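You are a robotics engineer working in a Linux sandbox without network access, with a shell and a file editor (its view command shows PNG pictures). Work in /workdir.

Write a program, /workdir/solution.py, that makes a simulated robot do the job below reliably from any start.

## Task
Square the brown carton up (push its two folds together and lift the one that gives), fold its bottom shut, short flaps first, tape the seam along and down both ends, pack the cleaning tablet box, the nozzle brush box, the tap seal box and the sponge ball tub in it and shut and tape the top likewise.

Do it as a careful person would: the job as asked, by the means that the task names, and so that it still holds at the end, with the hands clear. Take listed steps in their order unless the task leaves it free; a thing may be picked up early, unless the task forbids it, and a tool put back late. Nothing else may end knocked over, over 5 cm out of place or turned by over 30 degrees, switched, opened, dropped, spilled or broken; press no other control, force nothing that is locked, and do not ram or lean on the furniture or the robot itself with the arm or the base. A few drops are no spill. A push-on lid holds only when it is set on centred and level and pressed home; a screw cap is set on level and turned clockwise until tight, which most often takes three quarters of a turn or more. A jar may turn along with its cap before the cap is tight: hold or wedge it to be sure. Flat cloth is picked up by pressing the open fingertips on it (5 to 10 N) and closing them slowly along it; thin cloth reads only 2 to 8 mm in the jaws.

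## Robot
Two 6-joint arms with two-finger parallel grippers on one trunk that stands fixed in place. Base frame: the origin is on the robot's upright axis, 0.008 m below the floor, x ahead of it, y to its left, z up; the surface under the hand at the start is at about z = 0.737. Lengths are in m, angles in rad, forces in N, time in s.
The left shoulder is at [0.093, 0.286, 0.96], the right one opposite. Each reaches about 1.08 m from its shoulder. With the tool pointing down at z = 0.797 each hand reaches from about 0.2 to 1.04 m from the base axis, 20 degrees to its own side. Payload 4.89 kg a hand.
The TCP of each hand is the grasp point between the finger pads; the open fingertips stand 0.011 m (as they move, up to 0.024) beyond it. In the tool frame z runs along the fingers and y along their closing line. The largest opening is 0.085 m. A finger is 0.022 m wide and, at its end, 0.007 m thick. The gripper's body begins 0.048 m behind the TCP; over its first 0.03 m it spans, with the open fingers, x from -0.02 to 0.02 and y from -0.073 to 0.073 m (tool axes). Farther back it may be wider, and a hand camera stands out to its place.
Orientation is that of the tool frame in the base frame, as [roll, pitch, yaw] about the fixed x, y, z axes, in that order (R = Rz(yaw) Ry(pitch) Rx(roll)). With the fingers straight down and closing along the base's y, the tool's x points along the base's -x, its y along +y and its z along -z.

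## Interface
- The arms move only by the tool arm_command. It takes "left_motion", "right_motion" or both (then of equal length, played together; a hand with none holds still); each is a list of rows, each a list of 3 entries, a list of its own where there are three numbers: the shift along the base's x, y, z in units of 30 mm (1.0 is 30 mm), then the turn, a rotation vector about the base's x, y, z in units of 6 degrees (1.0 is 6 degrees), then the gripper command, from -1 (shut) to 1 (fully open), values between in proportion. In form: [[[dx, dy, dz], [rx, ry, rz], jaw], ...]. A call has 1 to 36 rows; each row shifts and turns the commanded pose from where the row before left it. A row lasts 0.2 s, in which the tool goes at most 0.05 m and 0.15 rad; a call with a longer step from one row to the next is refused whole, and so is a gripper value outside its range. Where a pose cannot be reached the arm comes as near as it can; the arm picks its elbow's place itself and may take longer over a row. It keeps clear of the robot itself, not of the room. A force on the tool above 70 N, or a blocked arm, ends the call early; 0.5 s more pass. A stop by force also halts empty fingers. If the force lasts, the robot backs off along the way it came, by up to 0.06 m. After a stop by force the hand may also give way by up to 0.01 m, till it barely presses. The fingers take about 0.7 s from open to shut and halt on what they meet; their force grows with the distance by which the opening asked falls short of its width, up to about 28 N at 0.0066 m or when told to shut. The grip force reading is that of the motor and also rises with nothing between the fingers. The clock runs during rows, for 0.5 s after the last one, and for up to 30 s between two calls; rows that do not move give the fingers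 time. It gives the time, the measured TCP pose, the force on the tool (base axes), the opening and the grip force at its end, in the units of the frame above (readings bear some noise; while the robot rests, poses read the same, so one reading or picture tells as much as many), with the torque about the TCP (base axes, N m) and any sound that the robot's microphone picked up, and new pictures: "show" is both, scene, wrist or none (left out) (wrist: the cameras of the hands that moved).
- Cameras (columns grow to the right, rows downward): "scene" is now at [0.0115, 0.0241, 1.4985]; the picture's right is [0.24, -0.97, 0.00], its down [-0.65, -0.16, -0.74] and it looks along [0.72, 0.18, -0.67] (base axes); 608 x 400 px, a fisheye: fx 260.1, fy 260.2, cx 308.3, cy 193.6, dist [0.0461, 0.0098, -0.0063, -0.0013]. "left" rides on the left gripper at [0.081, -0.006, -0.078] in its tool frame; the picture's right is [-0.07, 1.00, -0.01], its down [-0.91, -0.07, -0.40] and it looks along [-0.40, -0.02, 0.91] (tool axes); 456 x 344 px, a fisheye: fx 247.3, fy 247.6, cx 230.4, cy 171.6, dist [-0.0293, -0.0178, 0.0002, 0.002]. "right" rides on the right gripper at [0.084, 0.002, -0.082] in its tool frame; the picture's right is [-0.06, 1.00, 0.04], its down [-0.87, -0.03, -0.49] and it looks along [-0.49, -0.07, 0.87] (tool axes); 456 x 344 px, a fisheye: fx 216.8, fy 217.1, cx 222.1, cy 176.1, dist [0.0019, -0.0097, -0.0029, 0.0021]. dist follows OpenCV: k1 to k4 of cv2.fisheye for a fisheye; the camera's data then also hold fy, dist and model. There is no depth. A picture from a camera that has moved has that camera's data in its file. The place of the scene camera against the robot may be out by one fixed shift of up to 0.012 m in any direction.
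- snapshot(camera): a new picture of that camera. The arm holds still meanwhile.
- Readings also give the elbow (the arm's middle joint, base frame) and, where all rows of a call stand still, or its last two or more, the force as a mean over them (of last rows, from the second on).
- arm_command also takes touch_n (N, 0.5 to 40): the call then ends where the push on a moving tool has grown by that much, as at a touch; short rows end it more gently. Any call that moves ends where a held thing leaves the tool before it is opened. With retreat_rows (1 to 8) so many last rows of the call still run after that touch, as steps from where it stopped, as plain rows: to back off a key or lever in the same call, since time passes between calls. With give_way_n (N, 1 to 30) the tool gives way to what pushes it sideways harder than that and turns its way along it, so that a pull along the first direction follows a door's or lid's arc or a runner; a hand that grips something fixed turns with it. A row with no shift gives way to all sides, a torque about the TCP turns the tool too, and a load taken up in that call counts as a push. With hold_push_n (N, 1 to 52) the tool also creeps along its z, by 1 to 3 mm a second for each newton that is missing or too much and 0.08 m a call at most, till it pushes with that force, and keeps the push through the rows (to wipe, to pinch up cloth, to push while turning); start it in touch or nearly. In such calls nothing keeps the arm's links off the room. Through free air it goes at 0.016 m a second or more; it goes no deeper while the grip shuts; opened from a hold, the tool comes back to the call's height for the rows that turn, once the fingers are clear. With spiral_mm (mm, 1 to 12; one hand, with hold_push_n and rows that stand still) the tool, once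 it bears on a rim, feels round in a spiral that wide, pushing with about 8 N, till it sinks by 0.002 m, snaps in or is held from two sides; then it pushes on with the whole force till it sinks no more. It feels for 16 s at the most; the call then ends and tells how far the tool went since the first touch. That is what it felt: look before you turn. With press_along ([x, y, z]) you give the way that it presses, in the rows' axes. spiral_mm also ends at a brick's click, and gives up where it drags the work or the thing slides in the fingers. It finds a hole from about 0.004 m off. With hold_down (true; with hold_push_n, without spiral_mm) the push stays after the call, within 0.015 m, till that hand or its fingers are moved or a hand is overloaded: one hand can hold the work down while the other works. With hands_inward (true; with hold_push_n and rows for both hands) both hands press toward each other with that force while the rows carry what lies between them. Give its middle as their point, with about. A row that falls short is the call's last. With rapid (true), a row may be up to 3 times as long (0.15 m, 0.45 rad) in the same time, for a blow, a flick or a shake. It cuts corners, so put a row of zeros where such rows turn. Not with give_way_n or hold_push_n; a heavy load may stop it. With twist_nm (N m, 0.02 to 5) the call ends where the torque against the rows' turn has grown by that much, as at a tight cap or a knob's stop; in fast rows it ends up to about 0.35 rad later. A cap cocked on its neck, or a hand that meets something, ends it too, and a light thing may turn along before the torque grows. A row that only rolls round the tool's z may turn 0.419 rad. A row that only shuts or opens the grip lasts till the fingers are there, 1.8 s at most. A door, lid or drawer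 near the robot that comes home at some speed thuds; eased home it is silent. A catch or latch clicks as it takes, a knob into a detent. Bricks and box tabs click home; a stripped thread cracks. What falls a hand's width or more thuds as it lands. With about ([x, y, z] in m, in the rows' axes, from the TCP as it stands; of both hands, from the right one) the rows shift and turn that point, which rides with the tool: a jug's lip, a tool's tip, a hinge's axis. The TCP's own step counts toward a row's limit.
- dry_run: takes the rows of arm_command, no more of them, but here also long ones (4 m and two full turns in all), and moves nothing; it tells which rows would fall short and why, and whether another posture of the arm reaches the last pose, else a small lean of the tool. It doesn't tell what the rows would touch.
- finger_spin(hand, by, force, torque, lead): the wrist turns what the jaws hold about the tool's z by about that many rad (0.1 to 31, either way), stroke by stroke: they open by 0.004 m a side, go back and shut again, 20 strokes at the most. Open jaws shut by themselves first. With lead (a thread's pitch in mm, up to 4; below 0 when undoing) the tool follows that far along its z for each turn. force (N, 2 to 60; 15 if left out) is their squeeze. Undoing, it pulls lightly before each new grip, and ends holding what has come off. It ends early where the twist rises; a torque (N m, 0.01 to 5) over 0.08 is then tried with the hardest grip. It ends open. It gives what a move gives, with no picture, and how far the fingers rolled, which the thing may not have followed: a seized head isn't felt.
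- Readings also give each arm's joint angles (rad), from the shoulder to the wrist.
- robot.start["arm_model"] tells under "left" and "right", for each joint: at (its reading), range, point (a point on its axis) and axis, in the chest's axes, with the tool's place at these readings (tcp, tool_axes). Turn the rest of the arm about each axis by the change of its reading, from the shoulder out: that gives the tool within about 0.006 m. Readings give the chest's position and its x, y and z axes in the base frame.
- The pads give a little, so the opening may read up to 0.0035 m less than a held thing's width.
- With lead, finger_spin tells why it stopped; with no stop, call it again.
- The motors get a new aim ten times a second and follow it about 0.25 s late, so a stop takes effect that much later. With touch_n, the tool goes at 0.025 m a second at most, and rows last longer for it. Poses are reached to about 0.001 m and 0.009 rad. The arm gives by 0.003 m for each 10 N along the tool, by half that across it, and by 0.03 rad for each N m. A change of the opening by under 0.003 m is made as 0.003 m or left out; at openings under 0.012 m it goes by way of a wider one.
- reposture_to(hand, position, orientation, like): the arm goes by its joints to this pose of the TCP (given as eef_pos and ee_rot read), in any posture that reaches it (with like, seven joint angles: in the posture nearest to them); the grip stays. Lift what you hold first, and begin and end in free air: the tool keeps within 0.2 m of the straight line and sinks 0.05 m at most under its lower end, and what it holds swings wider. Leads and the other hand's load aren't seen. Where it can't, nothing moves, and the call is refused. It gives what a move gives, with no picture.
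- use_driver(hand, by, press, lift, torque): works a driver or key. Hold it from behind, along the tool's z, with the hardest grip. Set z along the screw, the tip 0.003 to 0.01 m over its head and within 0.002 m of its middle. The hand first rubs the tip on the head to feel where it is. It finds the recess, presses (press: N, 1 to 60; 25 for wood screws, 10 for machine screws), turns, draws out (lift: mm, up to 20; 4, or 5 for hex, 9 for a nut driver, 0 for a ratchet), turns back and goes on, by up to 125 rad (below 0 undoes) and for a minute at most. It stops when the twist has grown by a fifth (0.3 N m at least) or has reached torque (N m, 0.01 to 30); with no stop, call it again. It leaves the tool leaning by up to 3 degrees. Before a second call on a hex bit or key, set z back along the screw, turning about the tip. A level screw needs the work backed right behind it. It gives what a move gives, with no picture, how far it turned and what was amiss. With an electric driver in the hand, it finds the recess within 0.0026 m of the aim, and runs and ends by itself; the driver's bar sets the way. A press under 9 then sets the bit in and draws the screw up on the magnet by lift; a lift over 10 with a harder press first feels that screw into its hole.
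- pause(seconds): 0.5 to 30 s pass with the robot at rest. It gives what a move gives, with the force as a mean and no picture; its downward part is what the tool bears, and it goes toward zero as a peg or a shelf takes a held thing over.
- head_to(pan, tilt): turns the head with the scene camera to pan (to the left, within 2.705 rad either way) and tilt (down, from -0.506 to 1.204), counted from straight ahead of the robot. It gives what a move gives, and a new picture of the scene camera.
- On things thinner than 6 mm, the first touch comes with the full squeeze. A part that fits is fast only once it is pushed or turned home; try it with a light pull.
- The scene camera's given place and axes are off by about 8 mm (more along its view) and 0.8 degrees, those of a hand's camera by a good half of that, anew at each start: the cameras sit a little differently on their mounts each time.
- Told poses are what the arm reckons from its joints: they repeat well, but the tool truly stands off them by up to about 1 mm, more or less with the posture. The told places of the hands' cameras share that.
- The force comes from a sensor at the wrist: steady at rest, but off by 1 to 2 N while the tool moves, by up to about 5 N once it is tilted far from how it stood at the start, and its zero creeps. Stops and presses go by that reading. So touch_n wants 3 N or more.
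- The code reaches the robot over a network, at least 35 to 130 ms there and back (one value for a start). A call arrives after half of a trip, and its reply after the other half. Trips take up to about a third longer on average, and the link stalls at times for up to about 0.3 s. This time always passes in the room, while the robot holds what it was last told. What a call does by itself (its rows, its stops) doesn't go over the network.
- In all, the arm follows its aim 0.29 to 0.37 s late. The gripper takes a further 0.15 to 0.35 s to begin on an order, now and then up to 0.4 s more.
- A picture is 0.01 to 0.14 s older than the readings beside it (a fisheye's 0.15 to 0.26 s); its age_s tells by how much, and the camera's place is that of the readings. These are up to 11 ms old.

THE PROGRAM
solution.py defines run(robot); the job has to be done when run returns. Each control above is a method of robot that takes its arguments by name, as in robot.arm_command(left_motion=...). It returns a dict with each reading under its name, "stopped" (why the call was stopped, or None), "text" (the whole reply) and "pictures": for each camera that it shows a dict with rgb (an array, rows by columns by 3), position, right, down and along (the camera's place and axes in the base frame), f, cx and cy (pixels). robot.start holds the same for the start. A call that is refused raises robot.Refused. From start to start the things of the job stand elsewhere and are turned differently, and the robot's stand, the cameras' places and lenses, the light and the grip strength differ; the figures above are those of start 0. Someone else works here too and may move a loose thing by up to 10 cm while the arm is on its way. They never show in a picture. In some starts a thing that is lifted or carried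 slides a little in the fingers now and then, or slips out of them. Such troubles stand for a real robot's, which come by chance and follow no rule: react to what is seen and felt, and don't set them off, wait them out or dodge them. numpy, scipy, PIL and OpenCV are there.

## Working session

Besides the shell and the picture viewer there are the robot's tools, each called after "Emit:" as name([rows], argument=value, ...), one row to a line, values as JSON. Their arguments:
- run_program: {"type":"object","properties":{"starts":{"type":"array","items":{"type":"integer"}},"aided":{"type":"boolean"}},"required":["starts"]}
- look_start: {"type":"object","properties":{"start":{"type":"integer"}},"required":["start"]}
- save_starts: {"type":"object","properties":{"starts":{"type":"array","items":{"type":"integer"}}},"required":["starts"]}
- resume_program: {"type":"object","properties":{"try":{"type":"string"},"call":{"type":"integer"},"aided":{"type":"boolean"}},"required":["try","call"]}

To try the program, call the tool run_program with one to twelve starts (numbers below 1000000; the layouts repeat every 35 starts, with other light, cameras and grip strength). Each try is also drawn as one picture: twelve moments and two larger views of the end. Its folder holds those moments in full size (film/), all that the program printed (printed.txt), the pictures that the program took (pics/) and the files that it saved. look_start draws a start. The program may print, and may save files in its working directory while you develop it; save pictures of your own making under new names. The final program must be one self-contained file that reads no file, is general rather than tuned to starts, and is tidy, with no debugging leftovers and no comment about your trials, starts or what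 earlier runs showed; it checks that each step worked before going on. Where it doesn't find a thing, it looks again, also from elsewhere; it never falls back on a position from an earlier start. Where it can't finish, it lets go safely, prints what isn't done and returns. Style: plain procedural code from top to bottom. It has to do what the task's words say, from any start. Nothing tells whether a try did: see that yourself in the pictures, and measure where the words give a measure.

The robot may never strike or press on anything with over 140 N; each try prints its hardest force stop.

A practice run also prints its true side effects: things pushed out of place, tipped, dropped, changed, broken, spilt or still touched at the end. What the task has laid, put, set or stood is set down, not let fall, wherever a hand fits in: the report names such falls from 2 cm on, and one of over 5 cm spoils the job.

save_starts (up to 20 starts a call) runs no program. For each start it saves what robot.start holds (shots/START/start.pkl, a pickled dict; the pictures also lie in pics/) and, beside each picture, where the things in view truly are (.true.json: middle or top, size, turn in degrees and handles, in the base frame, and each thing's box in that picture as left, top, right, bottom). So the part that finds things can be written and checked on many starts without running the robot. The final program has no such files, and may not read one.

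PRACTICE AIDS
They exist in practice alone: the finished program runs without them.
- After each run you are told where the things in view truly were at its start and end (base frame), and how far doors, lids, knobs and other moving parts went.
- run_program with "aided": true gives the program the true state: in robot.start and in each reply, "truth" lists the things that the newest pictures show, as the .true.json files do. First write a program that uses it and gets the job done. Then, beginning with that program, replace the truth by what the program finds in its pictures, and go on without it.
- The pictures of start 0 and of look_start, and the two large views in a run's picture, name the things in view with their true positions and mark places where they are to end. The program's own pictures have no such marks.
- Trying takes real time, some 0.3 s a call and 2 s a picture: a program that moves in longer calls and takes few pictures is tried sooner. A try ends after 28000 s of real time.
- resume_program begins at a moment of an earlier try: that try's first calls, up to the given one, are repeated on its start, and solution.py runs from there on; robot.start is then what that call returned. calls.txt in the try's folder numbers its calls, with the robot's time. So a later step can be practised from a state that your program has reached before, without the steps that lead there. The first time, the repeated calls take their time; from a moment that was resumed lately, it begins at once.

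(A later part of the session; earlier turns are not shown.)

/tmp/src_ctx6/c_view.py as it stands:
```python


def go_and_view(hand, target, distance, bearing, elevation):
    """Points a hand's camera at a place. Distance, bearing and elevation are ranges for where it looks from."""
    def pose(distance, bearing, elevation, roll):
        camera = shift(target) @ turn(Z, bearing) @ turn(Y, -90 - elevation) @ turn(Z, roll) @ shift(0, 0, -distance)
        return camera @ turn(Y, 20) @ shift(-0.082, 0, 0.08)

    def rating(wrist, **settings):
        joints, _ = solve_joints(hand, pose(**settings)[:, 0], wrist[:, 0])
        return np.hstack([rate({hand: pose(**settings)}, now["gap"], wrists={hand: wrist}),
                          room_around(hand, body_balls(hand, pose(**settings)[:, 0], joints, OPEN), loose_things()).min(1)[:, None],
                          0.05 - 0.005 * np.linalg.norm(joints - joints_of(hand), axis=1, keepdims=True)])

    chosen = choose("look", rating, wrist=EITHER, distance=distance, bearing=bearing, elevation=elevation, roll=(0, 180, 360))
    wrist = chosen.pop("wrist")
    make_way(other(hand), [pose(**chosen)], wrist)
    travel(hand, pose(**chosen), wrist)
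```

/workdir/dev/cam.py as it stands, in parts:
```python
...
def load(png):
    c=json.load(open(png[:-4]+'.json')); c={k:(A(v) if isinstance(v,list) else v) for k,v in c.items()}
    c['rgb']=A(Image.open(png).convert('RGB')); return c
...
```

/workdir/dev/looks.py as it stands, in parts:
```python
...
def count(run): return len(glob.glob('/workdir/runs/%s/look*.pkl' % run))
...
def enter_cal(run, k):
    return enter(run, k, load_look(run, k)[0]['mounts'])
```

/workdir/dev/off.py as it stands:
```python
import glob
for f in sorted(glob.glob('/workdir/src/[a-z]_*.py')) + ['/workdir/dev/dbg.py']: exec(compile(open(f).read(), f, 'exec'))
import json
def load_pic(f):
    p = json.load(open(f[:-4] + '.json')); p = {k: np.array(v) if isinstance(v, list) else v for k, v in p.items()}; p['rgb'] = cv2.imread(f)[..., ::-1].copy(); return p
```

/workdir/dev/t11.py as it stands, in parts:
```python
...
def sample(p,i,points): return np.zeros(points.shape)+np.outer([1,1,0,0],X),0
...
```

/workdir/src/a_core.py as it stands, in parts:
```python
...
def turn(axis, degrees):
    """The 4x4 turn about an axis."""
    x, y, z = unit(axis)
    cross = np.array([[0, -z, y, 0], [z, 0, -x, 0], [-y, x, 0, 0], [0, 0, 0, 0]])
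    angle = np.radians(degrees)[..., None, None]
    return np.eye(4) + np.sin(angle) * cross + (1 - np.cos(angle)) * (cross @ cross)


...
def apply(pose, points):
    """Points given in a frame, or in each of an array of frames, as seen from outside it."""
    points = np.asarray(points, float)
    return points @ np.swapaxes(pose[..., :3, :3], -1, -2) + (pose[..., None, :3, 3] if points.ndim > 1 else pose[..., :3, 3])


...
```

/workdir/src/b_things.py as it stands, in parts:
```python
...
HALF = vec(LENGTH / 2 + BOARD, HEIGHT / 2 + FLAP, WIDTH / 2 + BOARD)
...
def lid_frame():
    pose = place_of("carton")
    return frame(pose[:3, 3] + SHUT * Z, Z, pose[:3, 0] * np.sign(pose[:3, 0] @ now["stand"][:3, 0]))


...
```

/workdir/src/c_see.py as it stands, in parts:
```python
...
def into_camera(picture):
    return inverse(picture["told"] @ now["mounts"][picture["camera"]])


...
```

```bash
cd /workdir && cat src/c_track.py src/c_view.py
```

```text
# ---------------------------------------------------------------- seeing the things

BORNE_OUT = 0.5
# Red over green and green over blue, as logarithms and against the table top.
COLOURS = {"grey": (0.02, 0.01), "olive": (-0.02, 0.27), "brown": (0.16, 0.22), "orange": (0.42, 0.45), "yellow": (0.1, 0.58),
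           "red": (0.6, 0.03), "blue": (-0.25, -0.4), "green": (-0.45, 0.27)}
PAINTS = {"carton": ("brown", "orange"), "gun": ("orange", "red"),
          SEALS: ("red",), TABLETS: ("blue",), TUB: ("yellow",), BRUSHES: ("green",)}
CELL = 0.005
TABLE_GRID = np.stack(np.meshgrid(np.arange(-0.12, 0.7, CELL), np.arange(-0.05, TABLE_WIDTH, CELL), [0.0]), -1)[:, :, 0]


def room_model(table):
    return blocks(table, [(0, 0, -0.002), PARTITION_LOW], [(TABLE_DEPTH, TABLE_WIDTH, 0), PARTITION_HIGH])


def scenery_for(name):
    """The blocks of the room and of all things but this one."""
    poses = {thing: place_of(thing) for thing in now["things"]}
    if now["held"]:
        poses[now["held"]["name"]] = measured(now["held"]["hand"]) @ now["load"][now["held"]["hand"]][0]
    return np.concatenate([room_model(now["table"])]
                          + [pose @ model_of(thing, now["shapes"][thing]) for thing, pose in poses.items() if thing != name])


def slid(pose, values):
    """A pose shifted over the table, along and across its x axis, by two values and turned on the spot by a third."""
    level = frame(pose[:3, 3], Z, pose[:3, 0])
    return level @ shift(*values[:2], 0) @ turn(Z, values[2]) @ inverse(level) @ pose


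def nudge(values):
    return stepped(np.eye(4), values[:3], values[3:6])


def varied(name, pose, shape, values):
    """A thing that rests on the table, slid by three values and changed in shape by the others: its pose, shape and model."""
    pose = slid(pose, values)
    shape = shape * (1 + 0.12 * np.tanh(values[[3, 3, -1]] / 0.12)) if name in GOODS else shape + values[3:]
    model = model_of(name, shape)
    pose[2, 3] += now["table"][2, 3] - (pose[2, 3] - GUN_HEIGHT if name == "gun" else corners(pose @ model)[..., 2].min())
    return pose, shape, pose @ model


def track(name, pictures, guesses, needed=BORNE_OUT):
    """Fits a thing from each guess at its pose and shape, and notes the best fit. Returns whether the pictures bear it out."""
    def fit_from(pose, shape):
        spreads = np.r_[0.012, 0.012, 0 if name == TUB else 6, [0.04] * (1 + (name == TUB)) if name in GOODS else 0 * shape]
        if name == "carton":
            spreads[3] = 5 * (shape[0] > 10)
            spreads[3 + flaps(np.sign(pose[2, 1]), False)[0]:][:4] = 5 * (abs(pose[2, 1]) > 0.5)
        values, support = fit(pictures, lambda v, picture: into_camera(picture) @ varied(name, pose, shape, v)[2], spreads, scenery)
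        values[3:] *= support[3:] > 0.6 * BORNE_OUT
        same_shape = np.allclose(shape, now["shapes"][name], rtol=0.15)
        bonus = 0.005 * (pose * expected)[:3, :3].sum() + same_shape * (0.07 if name in GOODS else 0.02)
        return support[spreads > 0].mean() + bonus, support[:2].min(), *varied(name, pose, shape, values)[:2]

    scenery = scenery_for(name)
    expected = place_of(name) if name in now["things"] else np.eye(4)
    _, support, pose, shape = max((fit_from(*guess) for guess in guesses), key=lambda found: found[0])
    now["support"] = support
    seen = support > needed * (0.7 if lies_near(pose, expected, 0.006, 2) else 1)
    if seen:
        now["shapes"][name] = shape
        note(name, pose)
    return seen


def colour_map(name, pictures, heights):
    """For each cell of the table, how much of the space above it the pictures show in a thing's colours."""
    shown, seen = 0.0, 1.0
    for picture in pictures:
        top, *layers = [apply(into_camera(picture) @ now["table"], TABLE_GRID + height * Z) for height in (0, *heights)]
        tones = sample(picture, picture["tones"], top)[0][in_sight(picture, top) & (TABLE_GRID >= 0).all(-1)]
        if len(tones) < 1000:
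            continue
        hues = -np.diff(picture["tones"] - np.median(tones[tones.sum(1) >= np.median(tones.sum(1))], 0))
        nearest = np.argmin([np.linalg.norm(hues - hue, axis=-1) for hue in COLOURS.values()], 0)
        painted = np.isin(list(COLOURS), PAINTS[name])[nearest].astype(np.float32)
        for pixels, inside in zip(*project(picture, corners(into_camera(picture) @ scenery_for(name)[2:]))):
            if inside.any():
                cv2.fillConvexPoly(painted, cv2.convexHull(np.rint(pixels).astype(np.int32)), 0)
        for layer in layers:
            visible = in_sight(picture, layer)
            shown, seen = shown + visible * (sample(picture, painted, layer)[0] - 0.2), seen + visible
    return shown / seen


def locate(name, pictures, rest, shape):
    """Guesses at where a thing that rests in this way is: where its footprint best covers its colours, for a few headings."""
    points = corners(rest @ model_of(name, shape))
    evidence = colour_map(name, pictures, np.ptp(points[..., 2]) * vec(0.2, 0.5, 0.8))
    reach, found = round(np.linalg.norm(points, axis=-1).max() / CELL) + 5, []
    ahead = table_place(name)[2] if name in now["things"] else 0
    for yaw in ahead + (vec(0) if name == TUB else np.arange(-90, 90 if name in GOODS else 270, 6)):
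        footprint = np.zeros((2 * reach + 1,) * 2)
        for block in apply(turn(Z, yaw), points)[..., :2]:
            cv2.fillConvexPoly(footprint, cv2.convexHull(np.rint(block / CELL + reach).astype(np.int32)), 1)
        rim = cv2.dilate(footprint, np.ones((9, 9))) - footprint
        cover = cv2.filter2D(evidence, -1, footprint / footprint.sum() - 0.5 * rim / rim.sum(), borderType=cv2.BORDER_REPLICATE)
        found.append((cover.max(), *TABLE_GRID.reshape(-1, 3)[cover.argmax(), :2], yaw))
    guesses = []
    while found and len(guesses) < 4:
        _, x, y, yaw = max(found)
        guesses.append((on_table(x, y, yaw) @ rest, shape))
        found = [place for place in found if abs(wrap(place[3] - yaw)) > 15]
    return guesses


def guess_anew(name, pictures):
    """Guesses at a thing's pose and shape that do not go by where it was."""
    shape = vec(*SIZES[name]) / 2 if name in GOODS else now["shapes"][name]
    rests = turn(X, [0, 90, -90] if name == "carton" and shape[0] > 10 else [0])
    guesses = [guess for rest in rests for guess in locate(name, pictures, rest, shape)]
    if name in (SEALS, TABLETS, BRUSHES):
        guesses += [(guesses[0][0] @ turn(Z, 90), shape)] + locate(name, pictures, rests[0], shape[[0, 2, 1]])[:2]
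    return guesses


def find(name, pictures, needed=BORNE_OUT):
    """Looks for a thing all over the table. Returns whether it was found."""
    return track(name, pictures, guess_anew(name, pictures), needed)


# ---------------------------------------------------------------- the room and the cameras' mounts

def likely_poses(pictures, model, origin, xs, ys, yaws):
    """The few poses, out of a grid of them, at which a model's edges best follow edges in the pictures."""
    places = np.stack(np.meshgrid(xs, ys, [0.0]), -1).reshape(-1, 3)
    scores = np.zeros((len(yaws), len(places)))
    for picture in pictures:
        smooth, view = cv2.GaussianBlur(picture["tones"], (0, 0), 2.5), into_camera(picture) @ origin
        for row, yaw in enumerate(yaws):
            seen = view @ shift(places.mean(0)) @ turn(Z, yaw) @ model
            owner, spots, across, _ = outline(seen, seen[:0], 0.02)
            points = (seen[owner] @ spots)[:, :3, 0] + ((places - places.mean(0)) @ view[:3, :3].T)[:, None]
            pixel = np.linalg.norm(points, axis=-1, keepdims=True) / picture["f"]
            here, inside = sample(picture, smooth, points)
            steep, flat = (np.linalg.norm(sample(picture, smooth, points + pixel * way)[0] - here, axis=-1)
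                           for way in (across, np.cross(unit(points), across)))
            scores[row] += (inside * np.maximum(steep - 2 * flat, 0) / (steep + 0.015)).sum(1)
    return [origin @ shift(places[scores[row].argmax()]) @ turn(Z, yaws[row]) for row in np.argsort(-scores.max(1))[:5]]


def fit_table(pictures, guesses):
    """Fits the table and the partition beside it, and notes the best fit. Returns how well the pictures bear it out."""
    def fit_from(guess):
        values, support = fit(pictures, lambda v, picture: into_camera(picture) @ room_model(slid(guess, v)),
                              vec(0.015, 0.015, 1.5), np.zeros((0, 4, 4)))
        return support.mean(), slid(guess, values)

    support, now["table"] = max(map(fit_from, guesses), key=lambda found: found[0])
    return support


def find_table():
    """Turns the head toward the table, till two pictures agree on where it stands."""
    before = np.eye(4)
    for aside in (0.1, -0.15, 0.3, -0.3, 0.6, -0.6, 0):
        pictures = take_pictures("scene")
        guesses = likely_poses(pictures, room_model(np.eye(4)), shift(0, 0, TABLE_HEIGHT),
                               np.arange(0.05, 0.55, 0.02), np.arange(-0.55, 0.15, 0.02), np.arange(-80, 20, 2.5))
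        found = fit_table(pictures, guesses) > 0.8 * BORNE_OUT and lies_near(now["table"], before, 0.03, 3)
        before = now["table"]
        sight = apply(now["table"], vec(0.2, TABLE_WIDTH / 2, 0)) - pictures[0]["position"]
        now["robot"].head_to(pan=math.atan2(sight[1], sight[0]) + aside * (not found), tilt=min(math.asin(-unit(sight)[2]), 1.1))
        if found:
            return
    raise RuntimeError("the table is nowhere to be seen")


def find_leaflet(pictures):
    """The leaflet is as light as the table, so a faint outline has to do."""
    poses = likely_poses(pictures, model_of("leaflet", None), now["table"],
                         np.arange(0.35, 0.68, 0.01), np.arange(0.2, 0.65, 0.01), np.arange(-33, 34, 3))
    track("leaflet", pictures, [(pose, vec()) for pose in poses], BORNE_OUT / 3)


def calibrate(pictures, cameras, height_spread=0.0):
    """Fits how these cameras sit on their mounts, together with the flat carton's place, its way round and its height."""
    def mounts(values):
        return {**now["mounts"], **{camera: nudge(values[6 * k + 4:]) for k, camera in enumerate(cameras)}}

    def carton(values):
        return shift(0, 0, values[3]) @ slid(place_of("carton"), values)

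    def as_seen(values, picture):
        return inverse(picture["told"] @ mounts(values)[picture["camera"]]) @ carton(values) @ model

    def fit_from(values):
        for scale, free in ((2, 0), (1, 1), (0.5, 1)):
            spreads = np.r_[scale * vec(0.008, 0.008, 1.5, height_spread), free * mount_spreads]
            change, support = fit(pictures, lambda v, picture: as_seen(values + v, picture), spreads, room_model(now["table"] @ shift(0, 0, -0.03)))
            values = values + change
        return support[4:].mean(), support[4:].reshape(-1, 6).mean(1).min(), values

    model = model_of("carton", now["shapes"]["carton"])
    mount_spreads = np.repeat([(0.01, 0.011) if camera == "scene" else (0.005, 0.006) for camera in cameras], 3)
    fits = [fit_from(np.r_[0, 0, yaw, 0, 0 * mount_spreads]) for yaw in (0, 180)]
    now["support"] = [np.round(found[:2], 2) for found in fits]
    _, weakest, values = max(fits, key=lambda found: found[0])
    if weakest < BORNE_OUT:
        raise RuntimeError("the pictures do not agree on the carton")
    now["mounts"], now["table"] = mounts(values), shift(0, 0, values[3]) @ now["table"]
    note("carton", carton(values))


# ---------------------------------------------------------------- looking

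def go_and_view(hands, target, **ranges):
    """Points the camera of one of these hands at a place. Returns that hand.

    The ranges are for the distance, bearing and elevation that it looks from, and for the way that the hand faces."""
    def pose(distance, bearing, elevation, facing):
        camera = shift(target) @ turn(Z, bearing) @ turn(Y, -90 - elevation) @ turn(Z, bearing - facing) @ shift(0, 0, -distance)
        return camera @ turn(Y, 20) @ shift(-0.082, 0, 0.08)

    def rating(hand, poses):
        joints, _ = solve_joints(hand, poses[:, 0])
        room = room_around(hand, body_balls(hand, poses[:, 0], joints, OPEN), loose_things()).min(1, keepdims=True)
        return np.hstack([rate({hand: poses}, now["gap"]), room - 0.015,
                          0.05 - 0.005 * np.linalg.norm(joints - joints_of(hand), axis=1, keepdims=True)])

    plans = {hand: search(lambda **settings: rating(hand, pose(**settings)), **ranges) for hand in hands}
    hand = max(hands, key=lambda hand: plans[hand][1])
    chosen, spare = plans[hand]
    if spare < ROOM_NEEDED:
        raise RuntimeError("there is no room to take a look")
    make_way(other(hand), [pose(**chosen)])
    travel(hand, pose(**chosen))
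    return hand


def feel_table():
    """Finds the table's height by touching the flat carton on it."""
    height = table_place("carton")[3]

    def route(spin):
        return fingertips_at(shift(apply(place_of("carton"), vec(0.02, 0, height))) @ shift(0, 0, vec(0.06, 0.02, -0.025)), 0, 0, spin)

    now["gap"]["left"] = 0
    with leaving_out("carton"):
        poses = route(**choose("touch the carton", lambda spin: rate({"left": route(spin)[:, :2]}, now["gap"]), spin=(-180, 0, 180)))
    poses = arrive("carton", {"left": poses})["left"]
    play({"left": poses[:2]}, speed=0.05)
    free = feel("left")
    if not play({"left": poses[2:]}, speed=0.007, touch_n=4):
        raise RuntimeError("the left hand does not meet the carton")
    press("left", -Z, 4, 0.0003, free, 0.006)
    rise = shift(0, 0, measured("left")[2, 3] - fingertip(0) - 2 * height - now["table"][2, 3])
    now["table"] = rise @ now["table"]
    note("carton", rise @ place_of("carton"))
    play({"left": poses[:1]}, speed=0.08)


def survey():
    """Finds the table, the cameras' true places and all the things."""
    find_table()
    now["things"] = {"leaflet": (on_table(0.6, 0.42, 0), [(vec(-0.2, -0.33, 0), vec(0.15, 0.33, 0.27))])}
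    if box_distance(standing_balls("right")[0], *furniture()[1]).min() < 0.12:
        play({"right": [shift(now["table"][:3, :3] @ vec(-0.08, 0.08, 0)) @ aim("right")]})
    pictures = clear_view()
    if not find("carton", pictures, 0.6 * BORNE_OUT):
        search_for("carton", BORNE_OUT / 2)
    for hand in HANDS:
        for facing, distance in ((-110, 0.27), (0, 0.42), (110, 0.27)):
            facing = SIDE[hand] * (facing - 90)
            go_and_view([hand], place_of("carton")[:3, 3], distance=distance + vec(-0.05, 0, 0.05), elevation=(55, 65, 85),
                        bearing=facing + vec(90, 180, 270), facing=facing + vec(-30, 0, 30))
            pictures += take_pictures(hand)
        if hand == "left":
            calibrate(pictures, ("scene", "left"), 0.006)
            fit_table(pictures, [now["table"]])
            feel_table()
    pictures[:1] = clear_view()
    calibrate(pictures, CAMERAS)
    fit_table(pictures, [now["table"]])
    now["doubt"] = 0
    find_leaflet(pictures)
    for name in ("gun", *GOODS):
        if not find(name, pictures):
            search_for(name)
    now["gun's place"] = table_place("gun")[:3]


def clear_view():
    """Takes both hands off the table. Returns a picture of the scene."""
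    for hand in HANDS:
        make_way(hand, [aim(other(hand))])
    return take_pictures("scene")


def search_for(name, needed=BORNE_OUT):
    """Looks for a thing with the scene camera and a hand's: where its colours show, then all over the table. Returns the pictures."""
    for spot in (None, (0.2, 0.6), (0.2, 0.25), (0.35, 0.6), (0.35, 0.25)):
        pictures = clear_view()
        evidence = cv2.GaussianBlur(colour_map(name, pictures, [0.015]), (0, 0), 4 if name in GOODS else 10)
        x, y = spot or np.clip(TABLE_GRID.reshape(-1, 3)[evidence.argmax(), :2], (0.05, 0.15), (0.35, 0.7))
        hand = go_and_view(HANDS, apply(now["table"], vec(x, y, 0)), distance=(0.38 if name == "carton" else 0.25, 0.38, 0.5),
                           elevation=(50, 75, 90), bearing=(0, 180, 360), facing=(-180, 0, 180))
        pictures += take_pictures(hand)
        if find(name, pictures, needed):
            return pictures
    raise RuntimeError(f"the {name} is nowhere to be seen")


def see(name, *shapes):
    """Sees anew where a thing is and what shape it has, which may also be about one of these."""
    near = [hand for hand in HANDS if np.linalg.norm(aim(hand)[:3, 3] - place_of(name)[:3, 3]) < 0.4]
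    pictures, shapes = take_pictures("scene", *near), (now["shapes"][name], *shapes)
    guesses = [(place_of(name), shape) for shape in shapes]
    if not track(name, pictures, guesses + (guess_anew(name, pictures) if name in GOODS else [])):
        if now["held"]:
            raise RuntimeError(f"the {name} has moved")
        pictures = search_for(name)
        track(name, pictures, [(place_of(name), shape) for shape in shapes])


def see_off_table(name, pose, hand):
    """Where a thing is that should be at this pose near a hand, or None if it is not there."""
    model = model_of(name, now["shapes"][name])
    values, support = fit(take_pictures(hand), lambda v, picture: into_camera(picture) @ pose @ nudge(v) @ model,
                          np.repeat([0.005, 0.05], 3), scenery_for(name))
    now["support"] = support[:2].min()
    return pose @ nudge(values) if support[:2].min() > 0.7 * BORNE_OUT else None
```

```bash
cd /workdir && cat src/d_carry.py src/e_turn.py
```

```text
# ---------------------------------------------------------------- gripping and carrying

STAND_OFF = shift(0, 0, -0.06)
WAY_IN = np.array([STAND_OFF, np.eye(4)])
OVER_FLAPS = 0.21


def look_again(name):
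    """Looks at a thing that the hands have come to. Returns the small move from where it was thought to be to where it is."""
    expected, aims = place_of(name), dict(now["aim"])
    see(name)
    if not lies_near(place_of(name), expected, 0.02, 10) or not all(lies_near(aim(hand), aims[hand], 0.01, 5) for hand in HANDS):
        raise RuntimeError(f"the {name} has moved")
    return place_of(name) @ inverse(expected)


def arrive(name, routes):
    """Takes the hands to where their routes for a thing begin. Returns these routes for where the thing then is."""
    if len(routes) == 2:
        travel_both({hand: route[0] for hand, route in routes.items()})
    else:
        (hand, route), = routes.items()
        make_way(other(hand), route)
        travel(hand, route[0])
    moved = look_again(name)
    return {hand: moved @ route for hand, route in routes.items()}


def balls_for(low, high, radius):
    """A grid of balls that fills a box."""
    steps = [np.linspace(a + radius * 0.7, b - radius * 0.7, math.ceil((b - a) / radius / 2.6) + (b - a < 2.6 * radius))
             for a, b in zip(low, high)]
    middles = np.stack(np.meshgrid(*steps), -1).reshape(-1, 3)
    return np.column_stack([middles, np.full(len(middles), radius)])


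def rate_move(side, origin, grip, goal, gap):
    """Rates taking a thing with one hand, the left or the right one by the sign of side, and putting it down."""
    def rate_hand(hand):
        swing = np.linalg.norm(solve_joints(hand, taking[:, 0])[0] - solve_joints(hand, putting[:, 0])[0], axis=1, keepdims=True)
        with leaving_out("carton"):
            at_goal = rate({hand: putting}, {hand: gap})
        return np.hstack([rate({hand: taking}, {hand: gap}), at_goal, 0.05 - 0.005 * swing])

    taking, putting = origin @ grip @ WAY_IN, goal @ grip @ WAY_IN[[0, 1, 1]]
    putting[:, 2, 2, 3] = np.maximum(putting[:, 2, 2, 3], now["table"][2, 3] + OVER_FLAPS + 0.025)
    return np.where(side < 0, *map(rate_hand, HANDS))


def plan_move(name, grip_and_goal, gap, **ranges):
    """The hand, the grip and the goal that leave most room for moving a thing, and that room."""
    with leaving_out(name):
        chosen, spare = search(lambda side, **settings: rate_move(side, place_of(name), *grip_and_goal(**settings), gap),
                               side=EITHER, **ranges)
    return hand_on(chosen.pop("side")), *grip_and_goal(**chosen), spare


def close_on(name, hand, route, width):
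    """Goes round a thing of that width and shuts the jaws; on the goods step by step, and only till they hold."""
    if play({hand: arrive(name, {hand: route})[hand][:2]}, speed=0.07, touch_n=8):
        raise RuntimeError(f"the {hand} hand has met something on its way to the {name}")
    set_gaps(**{hand: width + 0.001 if name in GOODS else 0})
    while squeeze(hand) < 7 and now["gap"][hand] > max(width - 0.01, 0.004):
        set_gaps(**{hand: now["gap"][hand] - 0.003})
    if squeeze(hand) < 7 or abs(opening(hand) - width) > min(0.007, 0.8 * width):
        raise RuntimeError(f"the {hand} hand has missed the {name}")


def take(name, hand, grip, gap, width, balls):
    now["gap"][hand] = gap
    close_on(name, hand, place_of(name) @ grip @ WAY_IN, width)
    origin, _ = now["things"].pop(name)
    now["held"] = dict(name=name, hand=hand, origin=origin, width=opening(hand))
    now["load"][hand] = inverse(grip), balls
    play({hand: [shift(0, 0, 0.05) @ aim(hand)]}, speed=0.1)


def still_held():
    return opening(now["held"]["hand"]) > 0.5 * now["held"]["width"] and squeeze(now["held"]["hand"]) > 3


def carry(goal):
    hand = now["held"]["hand"]
    travel(hand, goal @ inverse(now["load"][hand][0]), speed=0.2, spin=0.6)
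    if not still_held():
        raise RuntimeError(f"the {now['held']['name']} has slipped out of the fingers")


def release(pose):
    """Opens the jaws and notes that what they held is now about there."""
    held, now["held"] = now["held"], None
    now["load"][held["hand"]] = None
    note(held["name"], pose)
    set_gaps(**{held["hand"]: held["width"] + (0.01 if held["name"] in GOODS else 0.027)})


def put(goal, rise=0.05):
    """Carries the held thing to above its goal, lowers it till it stands and leaves it there."""
    hand = now["held"]["hand"]
    pose = goal @ inverse(now["load"][hand][0])
    carry(shift(0, 0, rise) @ goal)
    if not play({hand: [shift(0, 0, 0.008) @ pose]}, speed=0.05, touch_n=9):
        play({hand: [shift(0, 0, -0.001) @ pose]}, speed=0.008, touch_n=7)
    if not lies_near(aim(hand), pose, 0.025, 5):
        play({hand: [shift(0, 0, rise) @ pose]}, speed=0.05)
        raise RuntimeError(f"something is in the way of the {now['held']['name']}")
    release(goal)
    play({hand: [aim(hand) @ STAND_OFF]}, speed=0.08)


# ---------------------------------------------------------------- sliding

LEANING = dict(lean_x=(-50, 0, 50), lean_y=(-50, 0, 50), spin=(-180, 0, 180))


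def sliding(name, x, y, yaw, lag=1):
    """The poses of a thing on its way over the table to a place. With a lag over 1, y and yaw change later than x."""
    first_x, first_y, first_yaw, height = table_place(name)
    share = np.linspace(0, 1, 7)
    return on_table(first_x + (x - first_x) * share, first_y + (y - first_y) * share ** lag,
                    first_yaw + wrap(yaw - first_yaw) * share ** lag, height)


def fingertips_at(point, lean_x, lean_y, spin, gap=0.0):
    """The hand with its fingertips at a point (a shift), its wrist leaning along x and y and its camera at spin from x."""
    return point @ turn(X, -lean_y) @ turn(Y, lean_x) @ turn(Z, spin) @ DOWN @ shift(0, 0, -fingertip(gap))


def dragging(way, spot, lean_x, lean_y, spin):
    """The shut hand's route down onto a spot on a thing, along with it and up again."""
    pose = fingertips_at(np.eye(4), lean_x, lean_y, spin)
    corner = (pose[..., :3, :2] @ (np.tanh(10 * pose[..., 2, :2]) * FINGERTIPS)[..., None])[..., 0]
    points = apply(way, spot)[..., [0, *range(7), 6], :] + np.outer([0.06, *[0] * 7, 0.06], Z)
    return shift(points + corner) @ pose


def drag(name, routes, newtons):
    """Presses fingertips on a thing and draws it over the table."""
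    now["gap"].update(dict.fromkeys(routes, 0))
    routes = arrive(name, routes)
    free = {hand: feel(hand) for hand in routes}
    play({hand: [route[0], shift(0, 0, 0.004) @ route[1]] for hand, route in routes.items()}, speed=0.05)
    for hand, route in routes.items():
        route[:, 2, 3] += 0.004 - press(hand, -Z, newtons, 0.00035, free[hand], 0.018)
    play({hand: route[2:] for hand, route in routes.items()}, speed=0.05)


def note_slid(name, way):
    note(name, way[-1] @ inverse(way[0]) @ place_of(name))
    see(name)


def room_along(way, balls):
    """How far a sliding thing stays from the others at each moment; at first it may be as close as it lies."""
    room = np.min([box_distance(apply(way, balls[:, :3]), *box) - balls[:, 3] for box in loose_things() + furniture()[1:3]], (0, -1))
    return ROOM_NEEDED + 3 * room + np.maximum(0.03 - 3 * room[..., :1], 0) * np.linspace(1, 0, 7)


# ---------------------------------------------------------------- squaring

SQUARING = dict(twist=EITHER, camera=EITHER, sway=(0, 0, 30))
BY_FLAP = dict(roll=EITHER, about=EITHER, along=(-0.04, 0, 0.04), slant=(-50, 0, 50))


def lifting_hand(place, angle, push, clear, twist, camera, sway):
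    """The open right hand with one finger at the fold that gives and the other one clear above the upper wall."""
    lean, spin = 14, np.interp(angle, [14, 38], [90, 0])
    z = 2 * BOARD + WIDTH * sin(angle) + clear - OPEN * sin(lean) + 0.016 * sin(sway) * cos(spin)
    below = BOARD + WIDTH * sin(angle) - BOARD * cos(angle) - z
    x = (np.interp(angle, [20, 80], [-WIDTH / 2, 0]) + LENGTH / 2 + WIDTH * cos(angle) + BOARD * sin(angle) - push
         + FINGERTIPS[0] * sin(spin) - below * np.minimum(sin(lean) / cos(lean) * cos(spin), cos(angle) / sin(angle)))
    finger = shift(x, -0.015 * sin(spin), z) @ turn(X, -twist * sway) @ turn(Z, twist * spin)
    return place @ fingertips_at(finger @ shift(OPEN / 2 * vec(-cos(lean), 0, sin(lean))), lean, 0, 90 * camera, OPEN)


def stopping_hand(place, angle, push, rise):
    """The left hand with the sides of its fingers against the fold that stays on the table."""
    lean, up = np.interp(angle, [55, 102], [3, 26]), np.interp(angle, [65, 90], [0, 0.05])
    x = np.interp(angle, [20, 80], [-WIDTH / 2, 0]) - LENGTH / 2 - BOARD * sin(angle) + up * cos(angle) + push
    z = 0.0005 + 2 * FINGERTIPS[0] * sin(np.minimum(lean, 13)) + up * sin(angle) + rise
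    return place @ fingertips_at(shift(x, 0, z), -lean, 0, 180, 0.05) @ shift(FINGERTIPS[0], 0, 0)


def squaring_routes(place, **settings):
    """Both hands come down (2 poses), push and lift (5), open the carton (13) and bend it too far (4); the right comes back (6)."""
    opening_up = np.r_[np.linspace(18, 38, 5), np.linspace(46, 102, 8)]
    angle = np.r_[2, 2, 2, 4.3, 4.3, 7, 14, opening_up, 111, 119, 127, 135.5, 128, 118, 106, 96, 88, 85]
    push = np.r_[-10, -10, 4, 4, 14, 13, 6, np.interp(opening_up, [14, 40], [5, 1]), [-2] * 10] / 1000
    clear = np.r_[100, [11.5] * 5, 9, np.interp(opening_up, [14, 45, 92, 102], [9, 4, 2, -3]), [-1] * 4, 0, 0, 1, 4, 10, 60] / 1000
    left = stopping_hand(place, np.r_[angle[:20], 102, 102], np.r_[push[:20], -0.02, -0.07], np.r_[0.09, [0] * 19, 0.01, 0.14])
    return {"left": left, "right": lifting_hand(place, angle, push, clear, **settings)}


def rate_squaring(place, twist, camera, sway, side, **by_flap):
    """Rates squaring the carton at a place, and taking it from there to stand it up."""
    routes, gaps = squaring_routes(place, twist=twist, camera=camera, sway=sway), {"left": 0.05, "right": OPEN}
    moments = [0, 1, 6, 8, 9, 10, 11, 14, 17, 19]
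    standing = flap_grip_and_goal(with_folds(0, 90), BOTTOM, True, **by_flap)
    return np.hstack([rate({"left": routes["left"][..., moments + [20, 21], :, :], "right": routes["right"][:, moments + [19, 19]]}, gaps),
                      rate({"right": routes["right"][:, [23, 29]]}, gaps),
                      np.maximum(rate_move(side, place @ shift(0, 0, HALF[2]), *standing, 0.04) / 2 + 0.02, ROOM_NEEDED)])


def slide_flat_carton():
    """Draws the flat carton with two fingertips to where both hands have room to square it."""
    x, y, yaw, height = table_place("carton")
    balls = balls_for(*now["things"]["carton"][1][0], 0.012) * vec(1, 1, 0, 0.7)
    balls = balls[(np.abs(balls[:, :2]) > 0.95 * balls[:, :2].max(0)).any(1)][::2]

    def rate_place(x, y, yaw, **settings):
        return np.hstack([rate_squaring(on_table(x, y, yaw), **settings), room_along(sliding("carton", x, y, yaw), balls)])

    def routes(across, **leans):
        return {hand: dragging(way @ turn(Z, across), vec(0.105 * side, 0, height), *(leans[hand + part] for part in LEANING))
                for hand, side in SIDE.items()}

    with leaving_out("carton"):
        goal, _ = search(rate_place, x=(0.1, x, 0.3), y=(0.3, y, 0.52), yaw=(-112, -90, -68), side=EITHER, **SQUARING, **BY_FLAP)
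        way = sliding("carton", goal["x"], goal["y"], goal["yaw"])
        chosen = choose("slide the carton", lambda **settings: rate(routes(**settings), dict.fromkeys(HANDS, 0)),
                        across=(-60, 0, 60), **{hand + part: span for hand in HANDS for part, span in LEANING.items()})
    drag("carton", routes(**chosen), 10)
    note_slid("carton", way)


def square_up():
    """Pushes the two folds together, lifts the one that gives and bends the corners on until they stay square."""
    def plan():
        place = on_table(*table_place("carton")[:3])
        with leaving_out("carton"):
            chosen, spare = search(lambda **settings: rate_squaring(place, **settings), side=EITHER, **SQUARING, **BY_FLAP)
        return squaring_routes(place, **{name: chosen[name] for name in SQUARING}), spare

    if folds(0) > 10:
        see("carton", *[with_folds(0, angle) for angle in (2, 30, 60)])
    if abs(folds(0) - 90) < 15:
        return
    for wanted in (0.028, 0.018):
        if abs(wrap(table_place("carton")[2] + 90)) > 28 or plan()[1] < wanted:
            slide_flat_carton()
    routes, spare = plan()
    if spare < ROOM_NEEDED:
        raise RuntimeError("there is no room to square the carton")
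    now["gap"].update(left=0.05, right=OPEN)
    left, right = arrive("carton", routes).values()
    for first, last, speed in ((0, 2, 0.06), (2, 5, 0.03), (5, 7, 0.015)):
        play({"left": left[first:last], "right": right[first:last]}, speed)
    if play({"left": left[7:12], "right": right[7:12]}, speed=0.06, touch_n=20):
        play({"left": left[[1, 0]], "right": right[[1, 0]]}, speed=0.04)
        raise RuntimeError("the fold does not give")
    play({"left": left[12:20], "right": right[12:20]}, speed=0.06)
    play({"left": left[20:]})
    note_folds(0, 102)
    make_way("left", right[20:24])
    play({"right": right[20:24]}, speed=0.06)
    now["robot"].pause(seconds=12)
    play({"right": right[24:]}, speed=0.06)
    note_folds(0, 92)
    note("carton", on_table(*table_place("carton")[:3], HALF[2]))
    see("carton")
    if abs(folds(0) - 90) > 15:
        raise RuntimeError("the carton does not stay square")


# ---------------------------------------------------------------- turning the carton

def flap_grip_and_goal(angles, end, back, roll, about, along, slant):
    """A grip on the front or back flap of one end of a carton with these folds, and its pose at the work place with that end up."""
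    hinge = carton_boards(angles)[0][3 + flaps(end, True)][int(back)]
    height = (-end * corners(model_of("carton", angles))[..., 1]).max()
    return (hinge @ shift(along, FLAP - 0.006, 0) @ turn(Z, slant) @ frame((0, 0, 0), -Y, X) @ turn(Z, 90 - 90 * roll),
            now["stand"] @ turn(Z, 90 - 90 * about) @ shift(0, 0, height) @ turn(X, 90 * end))


def carry_to_stand(end):
    """Takes the lying carton by the upper long flap of one end and stands it at the work place with that end up."""
    balls = balls_for(*now["things"]["carton"][1][0], 0.025)

    def grip_and_goal(**settings):
        return flap_grip_and_goal(now["shapes"]["carton"], end, place_of("carton")[2, 2] > 0, **settings)

    def rate_place(x, y, yaw, side, **settings):
        way = sliding("carton", x, y, yaw)
        way = way @ inverse(way[:, :1]) @ place_of("carton")
        return np.hstack([rate_move(side, way[:, -1:], *grip_and_goal(**settings), 0.04), room_along(way, balls)])

    hand, grip, goal, spare = plan_move("carton", grip_and_goal, 0.04, **BY_FLAP)
    if spare < ROOM_NEEDED:
        x, y, yaw, _ = table_place("carton")
        with leaving_out("carton"):
            handy, _ = search(rate_place, x=(0.1, x, 0.3), y=(0.3, y, 0.52), yaw=yaw + vec(-40, 0, 40), side=EITHER, **BY_FLAP)
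        slide_carton(on_table(handy["x"], handy["y"], handy["yaw"]), 0.02)
        hand, grip, goal, spare = plan_move("carton", grip_and_goal, 0.04, **BY_FLAP)
    if spare < ROOM_NEEDED:
        raise RuntimeError("there is no room to stand the carton up")
    make_way(other(hand), [place_of("carton") @ grip @ STAND_OFF, goal @ grip @ STAND_OFF])
    take("carton", hand, grip, 0.04, BOARD, balls)
    put(goal)
    see("carton")


def clamp_and_move(way, tipped):
    """Both hands clamp the carton by its ends and take the line between them along a way, tipping it by these angles."""
    moments = [0, 0, *range(len(way)), -1, -1]
    way, tipped = shift(0, 0, np.r_[0.09, np.zeros(len(way) + 2), 0.1]) @ way[moments], tipped[moments]
    apart = np.r_[0.02, 0.02, [-0.003] * (len(way) - 4), 0.02, 0.02]
    spans = {"_rock": (-60, -tipped[-1] / 3, 30), "_lean": (20, 25, 60), "_camera": EITHER}

    def routes(**settings):
        poses = {}
        for hand, side in SIDE.items():
            rock, lean, camera = (settings[hand + part] for part in spans)
            point = way @ shift(side * (HALF[0] + apart + FINGERTIPS[0] * cos(lean)), 0, 0)
            poses[hand] = fingertips_at(point, side * lean, rock + np.minimum(tipped, 55), 90 - 90 * side * camera, 0.01)
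        return poses

    def rating(**settings):
        return rate(routes(**settings), now["gap"], work=[(way @ turn(X, -tipped) @ clamped, *now["things"]["carton"][1][0])])

    now["gap"].update(left=0.01, right=0.01)
    clamped = inverse(way[1]) @ place_of("carton")
    with leaving_out("carton"):
        chosen = choose("clamp the carton", rating, **{hand + part: span for hand in HANDS for part, span in spans.items()})
    play(arrive("carton", routes(**chosen)), speed=0.05, spin=0.3)
    note("carton", way[-2] @ turn(X, -tipped[-1]) @ clamped)
    see("carton")


def lay_down():
    """Tips the carton off its flaps onto its side; once it is past its balance, the table turns it between the fingers."""
    angles = vec(0, 0, 20, 38, 55, 66, 78, 90)
    z = 0.115 * cos(angles) + HALF[2] * sin(angles) + vec(0, 0.012, 0.012, 0.01, 0, 0, 0, -0.002)
    y = np.interp(angles, [0, 55, 66, 90], [0, -0.04, -0.018, -0.015])
    clamp_and_move(lid_frame() @ shift(0, y, z - HALF[1] - SHUT), angles)


def slide_carton(goal, tolerance=0.012):
    """Slides the squared carton to a place on the table, unless it is there."""
    def middle():
        return lid_frame() @ shift(0, 0, -SHUT)

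    goal = goal @ shift(0, 0, table_place("carton")[3]) @ turn(Z, 180 * (goal[:3, 0] @ middle()[:3, 0] < 0))
    for distance in (tolerance, 2 * tolerance):
        if not lies_near(middle(), goal, distance, 400 * tolerance):
            clamp_and_move(np.array([blend(middle(), goal, share) for share in np.linspace(0, 1, 5)]), np.zeros(5))
    if not lies_near(middle(), goal, 0.025, 8):
        raise RuntimeError("the carton does not stand where it should")


def stand_up(end, tolerance=0.012):
    """Sees to it that the carton stands at the work place with this end up."""
    if place_of("carton")[2, 1] * end < -0.9:
        slide_carton(now["stand"])
        lay_down()
    if place_of("carton")[2, 1] * end < 0.9:
        carry_to_stand(end)
    if place_of("carton")[2, 1] * end < 0.9:
        raise RuntimeError("the carton has fallen over")
    slide_carton(now["stand"], tolerance)
```

```bash
cd /workdir && cat src/f_fold.py src/i_pack.py
```

```text
# ---------------------------------------------------------------- folding

FOLDING = {"swap": EITHER, **{hand + part: span for hand in HANDS for part, span in (
    ("_x0", (-15, 15, 35)), ("_x1", (-15, 15, 35)), ("_y0", (-20, 0, 20)), ("_y1", (-25, 0, 25)), ("_spin", (-100, 0, 100)))}}
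SET = 0.58  # The share of a bend that a crease keeps.


def walls(lid, long_top):
    """The carton's four sides as boxes, the long ones up to a height over the lid."""
    half = [vec(HALF[0], BOARD / 2, 0), vec(BOARD / 2, HALF[2], 0)]
    return [(lid @ shift(sign * middle), -size - HEIGHT * Z, size + top * Z) for sign in (1, -1)
            for middle, size, top in zip((Y * (WIDTH + BOARD) / 2, X * (LENGTH + BOARD) / 2), half, (long_top, 0))]


def folding_routes(lid, long, first, angle, swap, **leans):
    """For two opposite flaps, each hand's way down behind its flap (2 poses), round with it (7) and off it again (3).

    The fingers sweep from the first angle to the other one. They slide toward the hinge, which presses the carton down."""
    hinge, depth = (WIDTH / 2, BOARD) if long else (LENGTH / 2, 2 * BOARD)
    way = np.sign(angle)
    angles = np.r_[first, np.linspace(first, angle, 8), 0.75 * angle, 0.45 * angle, 0.45 * angle]
    radius = np.interp(way * angles, [-25, 0, 60], [0.067, 0.063, 0.055])
    off = BOARD * (way > 0) + np.r_[np.zeros(10), 0.006, 0.006]
    heights = np.r_[0.1, (radius * cos(angles))[1:-1], 0.09] - depth
    folded = np.clip(way * angles / 90, 0, 1)
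    poses = {}
    for hand, side in SIDE.items():
        out = side * np.asarray(swap)[..., None] * (Y if long else X)
        first_x, last_x, first_y, last_y, spin = (leans[hand + part] for part in ("_x0", "_x1", "_y0", "_y1", "_spin"))
        pose = fingertips_at(np.eye(4), side * (first_x + (last_x - first_x) * folded),
                             first_y + (last_y - first_y) * folded, spin + 90 - 90 * side)
        normal = cos(angles)[:, None] * out + np.outer(sin(angles), Z)
        corner = np.abs((normal[..., None, :] @ pose[..., :3, :2])[..., 0, :]) @ FINGERTIPS
        point = (hinge - radius * sin(angles))[:, None] * out + np.outer(heights, Z)
        poses[hand] = lid @ shift(point + way * (off + corner)[..., None] * normal) @ pose
    return poses


def long_flap_near(end, pose):
    return flaps(end, True)[int((inverse(place_of("carton")) @ pose)[2, 3] > 0)]


def fold_pair(end, long, angle, seconds):
    """Bends two opposite flaps at once, so that their pushes cancel, and holds them until the creases have set.

    If one long flap is folded already, it goes first and holds the carton down."""
    lid, way = lid_frame(), np.sign(angle)
    first = way * ((way * folds(flaps(end, long))).min() - 22)
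    sides = walls(lid, FLAP - BOARD if not long and folds(flaps(end, True)).max() > -12 else 0)

    def rating(**settings):
        return rate(folding_routes(lid, long, first, angle, **settings), now["gap"], work=sides)

    now["gap"].update(left=0, right=0)
    with leaving_out("carton"):
        chosen = choose("fold the flaps", rating, **FOLDING)
    poses = arrive("carton", folding_routes(lid, long, first, angle, **chosen))
    for hand, route in poses.items():
        if long and way * folds(long_flap_near(end, route[0])) > way * folds(flaps(end, True)).mean() + 12:
            play({hand: [*route[:9], shift(0, 0, -0.006) @ route[8]]}, speed=0.07)
            route[:9] = aim(hand)
    if play({hand: route[:6] for hand, route in poses.items()}, speed=0.07, touch_n=22):
        play({hand: route[:1] for hand, route in poses.items()}, speed=0.07)
        raise RuntimeError("the flaps are jammed")
    play({hand: route[6:9] for hand, route in poses.items()}, speed=0.07)
    now["robot"].pause(seconds=seconds)
    play({hand: route[9:] for hand, route in poses.items()}, speed=0.07)
    check_folds(flaps(end, long), SET * angle)


def check_folds(which, angle):
    before = now["shapes"]["carton"]
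    note_folds(which, angle)
    see("carton", before, *[with_folds(flap, before[flap]) for flap in which])
    if np.abs(folds(which) - angle).max() > 20:
        raise RuntimeError("a flap has not stayed folded")


def fold_bottom():
    """The long flaps only pass over short ones that lie level, so these are bent well into the carton first."""
    stand_up(BOTTOM)
    if folds(flaps(BOTTOM, True)).max() < 25:
        if folds(flaps(BOTTOM, False)).min() < 30:
            fold_pair(BOTTOM, False, 100, 0.5)
        fold_pair(BOTTOM, False, 154, 14)
    fold_pair(BOTTOM, True, 92, 12)


def fold_long_over_goods():
    """The right hand presses both short flaps on the goods while the left shuts a long one; then the left holds for the right."""
    lid, first = lid_frame(), folds(flaps(TOP, True)).min() - 22
    depth = 2 * SHUT - max(map(stack_top, STACK_AT.values()))

    def routes(aside, lean, camera, **settings):
        side = settings["swap"]
        return (fingertips_at(lid @ shift(0, side * aside, vec(0.1, 0.008 - depth, -depth)), 0, side * lean, 90 * camera, OPEN),
                *folding_routes(lid, True, first, 99, **settings).values())

    def rating(**settings):
        astride, left, right = routes(**settings)
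        flared = lid @ shift(0, settings["swap"] * HALF[2], 0) @ turn(X, -23 * settings["swap"]), -HALF[0] * X, vec(HALF[0], 0, FLAP)
        return np.hstack([rate({"left": left[:, [*range(9), 8]], "right": astride[:, [0, *[1] * 8, 0]]},
                               {"left": 0, "right": OPEN}, work=[flared, *walls(lid, 0)]),
                          rate({"left": left[:, [8] * 9 + [9, 10, 11]], "right": right}, {"left": 0, "right": 0})])

    with leaving_out("carton"):
        chosen = choose("shut the top", rating, aside=(0.025, 0.032, 0.04), lean=(-20, 0, 20), camera=EITHER, **FOLDING)
    astride, left, right = routes(**chosen)
    now["gap"].update(left=0, right=OPEN)
    left, right = arrive("carton", {"left": left, "right": np.concatenate([astride, right])}).values()
    astride, right = right[:3], right[3:]
    if play({"right": astride}, speed=0.06, touch_n=22) or play({"left": left[:6]}, speed=0.07, touch_n=22):
        play({"left": left[:1], "right": astride[:1]}, speed=0.07)
        raise RuntimeError("the flaps are jammed")
    play({"left": left[6:9]}, speed=0.07)
    play({"right": astride[:1]}, speed=0.08)
    note_folds([*flaps(TOP, False), long_flap_near(TOP, left[0])], 88)
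    now["gap"]["right"] = 0
    travel("right", right[0])
    right = look_again("carton") @ right
    play({"right": right[:9]}, speed=0.07)
    now["robot"].pause(seconds=12)
    play({"left": left[9:], "right": right[9:]}, speed=0.07)
    note_folds(long_flap_near(TOP, left[0]), SET * 90)
    check_folds(flaps(TOP, True), SET * 90)


def fold_top():
    stand_up(TOP)
    if folds(flaps(TOP, True)).max() < 25:
        fold_pair(TOP, False, 114, 14)
        fold_long_over_goods()
    else:
        fold_pair(TOP, True, 92, 12)


# ---------------------------------------------------------------- packing
# The open hand only fits in along the carton's middle, so the goods go in two stacks.

STACK_AT = {SEALS: 0.066, TUB: 0.066, TABLETS: -0.036, BRUSHES: -0.036}
BELOW = {TUB: SEALS, BRUSHES: TABLETS}


def stack_top(x):
    return 2 * BOARD + sum(height for name, height in now["packed"].items() if STACK_AT[name] == x)


def goods_grip(name, half, spin, lean):
    spin = spin if name == TUB else 90 - 90 * spin
    return fingertips_at(turn(Z, spin) @ shift(0, 0, half[2] - 0.018), lean, 0, 0, 2 * half[1]), spin


def pack(name):
    """Sets one of the goods down on its stack in the carton. Returns False if no hand has room to take it."""
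    half = now["shapes"][name]
    x, gap = STACK_AT[name], min(2 * half[1] + 0.018, OPEN)
    lid, floor = lid_frame(), stack_top(x)

    def grip_and_goal(spin, lean):
        grip, spin = goods_grip(name, half, spin, lean)
        return grip, lid @ shift(x, 0, floor + half[2] - 2 * SHUT) @ turn(Z, 180 * (x > 0) - spin)

    hand, grip, goal, spare = plan_move(name, grip_and_goal, gap, lean=(4, 7, 14) if x > 0 else (-8, 0, 6),
                                        spin=(-180, 0, 180) if name == TUB else EITHER)
    if spare < 0.022:
        return False
    rise = shift(0, 0, OVER_FLAPS - floor)
    make_way(other(hand), [place_of(name) @ grip @ STAND_OFF, goal @ grip, rise @ goal @ grip])
    take(name, hand, grip, gap, 2 * half[1], balls_for(-half, half, 0.015))
    carry(rise @ goal)
    goal = look_again("carton") @ goal
    put(goal, rise[2, 3])
    play({hand: [rise @ goal @ grip]}, speed=0.08)
    if see_off_table(name, goal, hand) is None and find(name, clear_view()):
        raise RuntimeError(f"the {name} lies outside the carton")
    now["packed"][name] = 2 * half[2]
    del now["things"][name]
    return True


def slide_clear(name):
    """Draws one of the goods to where a hand can take it. Returns False if there is no room for that."""
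    half = now["shapes"][name]
    x, y, yaw, height = table_place(name)
    balls = balls_for(-half, half, 0.012)

    def rating(side, x, y, **leans):
        way = sliding(name, x, y, yaw)
        grips = [rate({hand: way[:, -1:] @ goods_grip(SEALS, half, spin, 4)[0] @ WAY_IN}, {hand: OPEN}).min(1, keepdims=True)
                 for hand in HANDS for spin in (1, -1)]
        return np.hstack([rate_either(side, dragging(way, height * Z, **leans), 0), room_along(way, balls), np.max(grips, 0) - 0.015])

    with leaving_out(name):
        chosen, spare = search(rating, side=EITHER, x=(0.06, x, 0.36), y=(0.45, y, 0.75), **LEANING)
    if spare < ROOM_NEEDED:
        return False
    hand, way = hand_on(chosen.pop("side")), sliding(name, chosen.pop("x"), chosen.pop("y"), yaw)
    drag(name, {hand: dragging(way, height * Z, **chosen)}, 7)
    note_slid(name, way)
    return True


def pack_next():
    """Packs one more of the goods, the lower ones of the stacks first if they can be had."""
    stand_up(TOP)
    if folds(flaps(TOP, True)).max() > -8:
        fold_pair(TOP, True, -45, 4)
    waiting = [name for name in GOODS if name not in now["packed"]]
    due = [name for name in waiting if BELOW.get(name) not in waiting]
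    for _ in range(4 if waiting else 0):
        for names in (due, waiting):
            if any(pack(name) for name in names):
                return
            if any(slide_clear(name) for name in names):
                break
    if waiting:
        raise RuntimeError("no hand has room to take the " + " or the ".join(waiting))
```

```bash
cd /workdir && export OMP_NUM_THREADS=1 OPENBLAS_NUM_THREADS=1 && cat > dev/v10.py <<'EOF'
exec(open('/workdir/dev/looks.py').read())
band = np.array([(HALF[0], 0, -z) for z in (0.012, 0.02, 0.028)] + [(x, 0, -0.002) for x in (0.1, 0.08, 0.06, 0.04, 0.02)])
for r in sorted(sum([glob.glob('/workdir/runs/%s*' % a) for a in sys.argv[1:]], [])):
    run = os.path.basename(r); i = 0; out_ = []
    for k in range(20, count(run) + 1):
        if pickle.load(open('%s/look%03d.pkl' % (r, k), 'rb'))[1]['what'] != 'check_tape': continue
        x, (p,), T = enter_cal(run, k); side = (-1, 1)[i % 2]; i += 1
        out = lid_frame() @ turn(Z, 90 - 90 * side); blur = cv2.GaussianBlur(p['tones'], (0, 0), 1.5)
        t, _ = sample(p, blur, apply(into_camera(p) @ out, band[:, None] + np.outer([-0.01, 0.01, -0.04, 0.04, -.065, .065], Y)))
        f = lambda d: np.maximum(d[..., 0] - d[..., 1], np.linalg.norm(d, axis=-1) / 3).min(1)
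        a, b = f(t[:, :2] - t[:, 2:4]), f(t[:, 2:4] - t[:, 4:])
        out_.append('%3d %3d /%2d %2d' % (1000 * a[:3].min(), 1000 * a[3:].min(), 1000 * np.median(b[:3]), 1000 * np.median(b[3:])))
    print(run[-3:], ' | '.join(out_))
EOF
python3 dev/v10.py 095 100
```

```text
t10 127 193 / 4  5 | 154 187 / 2  5 | 135 197 / 4  6 | 118 182 / 5  4
108 
119 131 105 / 4  5 | 163 203 / 3 13 | 130  96 / 2  4 | 158 184 / 3 11
t34  62  78 / 9  4 | 185 190 / 5  4 | 100  59 / 8  5 | 177 192 / 7  5
t92 137 192 / 6 12 | 153 168 / 9  5 | 150 186 / 4  7 | 127 169 /10  5
108  79 113 / 3  3 | 137 177 /22 23 |  89  93 / 6  3 | 132 177 /12  7
200 108  71 /10  6 | 142 178 /13 18 | 112  74 / 6  3 | 141 178 / 8  6
201 109  88 /13  3 | 174 152 /18 29 | 112  72 / 5  4 | 151 172 / 3  4
210  82  91 / 4  9 | 153 155 / 3  4 | 106  82 / 8  3 | 148 166 / 4  3 | 101  65 / 6  4 | 143 154 / 5  2
211  99  91 / 2  6 | 165 186 / 8 18 | 129 105 / 5  3 | 171 217 /17  9
212  76  72 / 7 13 | 171 193 /13  6 |  93  77 / 6  6 | 150 182 / 4  4
214 137 148 / 3  3 | 132 193 /21 17 | 136  97 /13  7 | 165 210 / 6  7
215 125 179 / 7 16 | 136 184 / 8  7 | 135 170 / 2  4 | 144 186 /18  6
216  91  67 / 4 10 | 182 198 / 4  5 | 129  82 / 6  5 | 160 188 /11  8
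217 126  75 / 7  3 | 171 185 /10  6 | 123  82 /13  2 | 142 197 / 7 11
218 127 154 / 4 11 | 133 163 / 6  6 | 118 109 / 7  4 | 131 168 / 7  7
219 132  76 / 9  4 | 152 175 / 1  6 | 137  70 / 6  4 | 151 170 / 8  8
```

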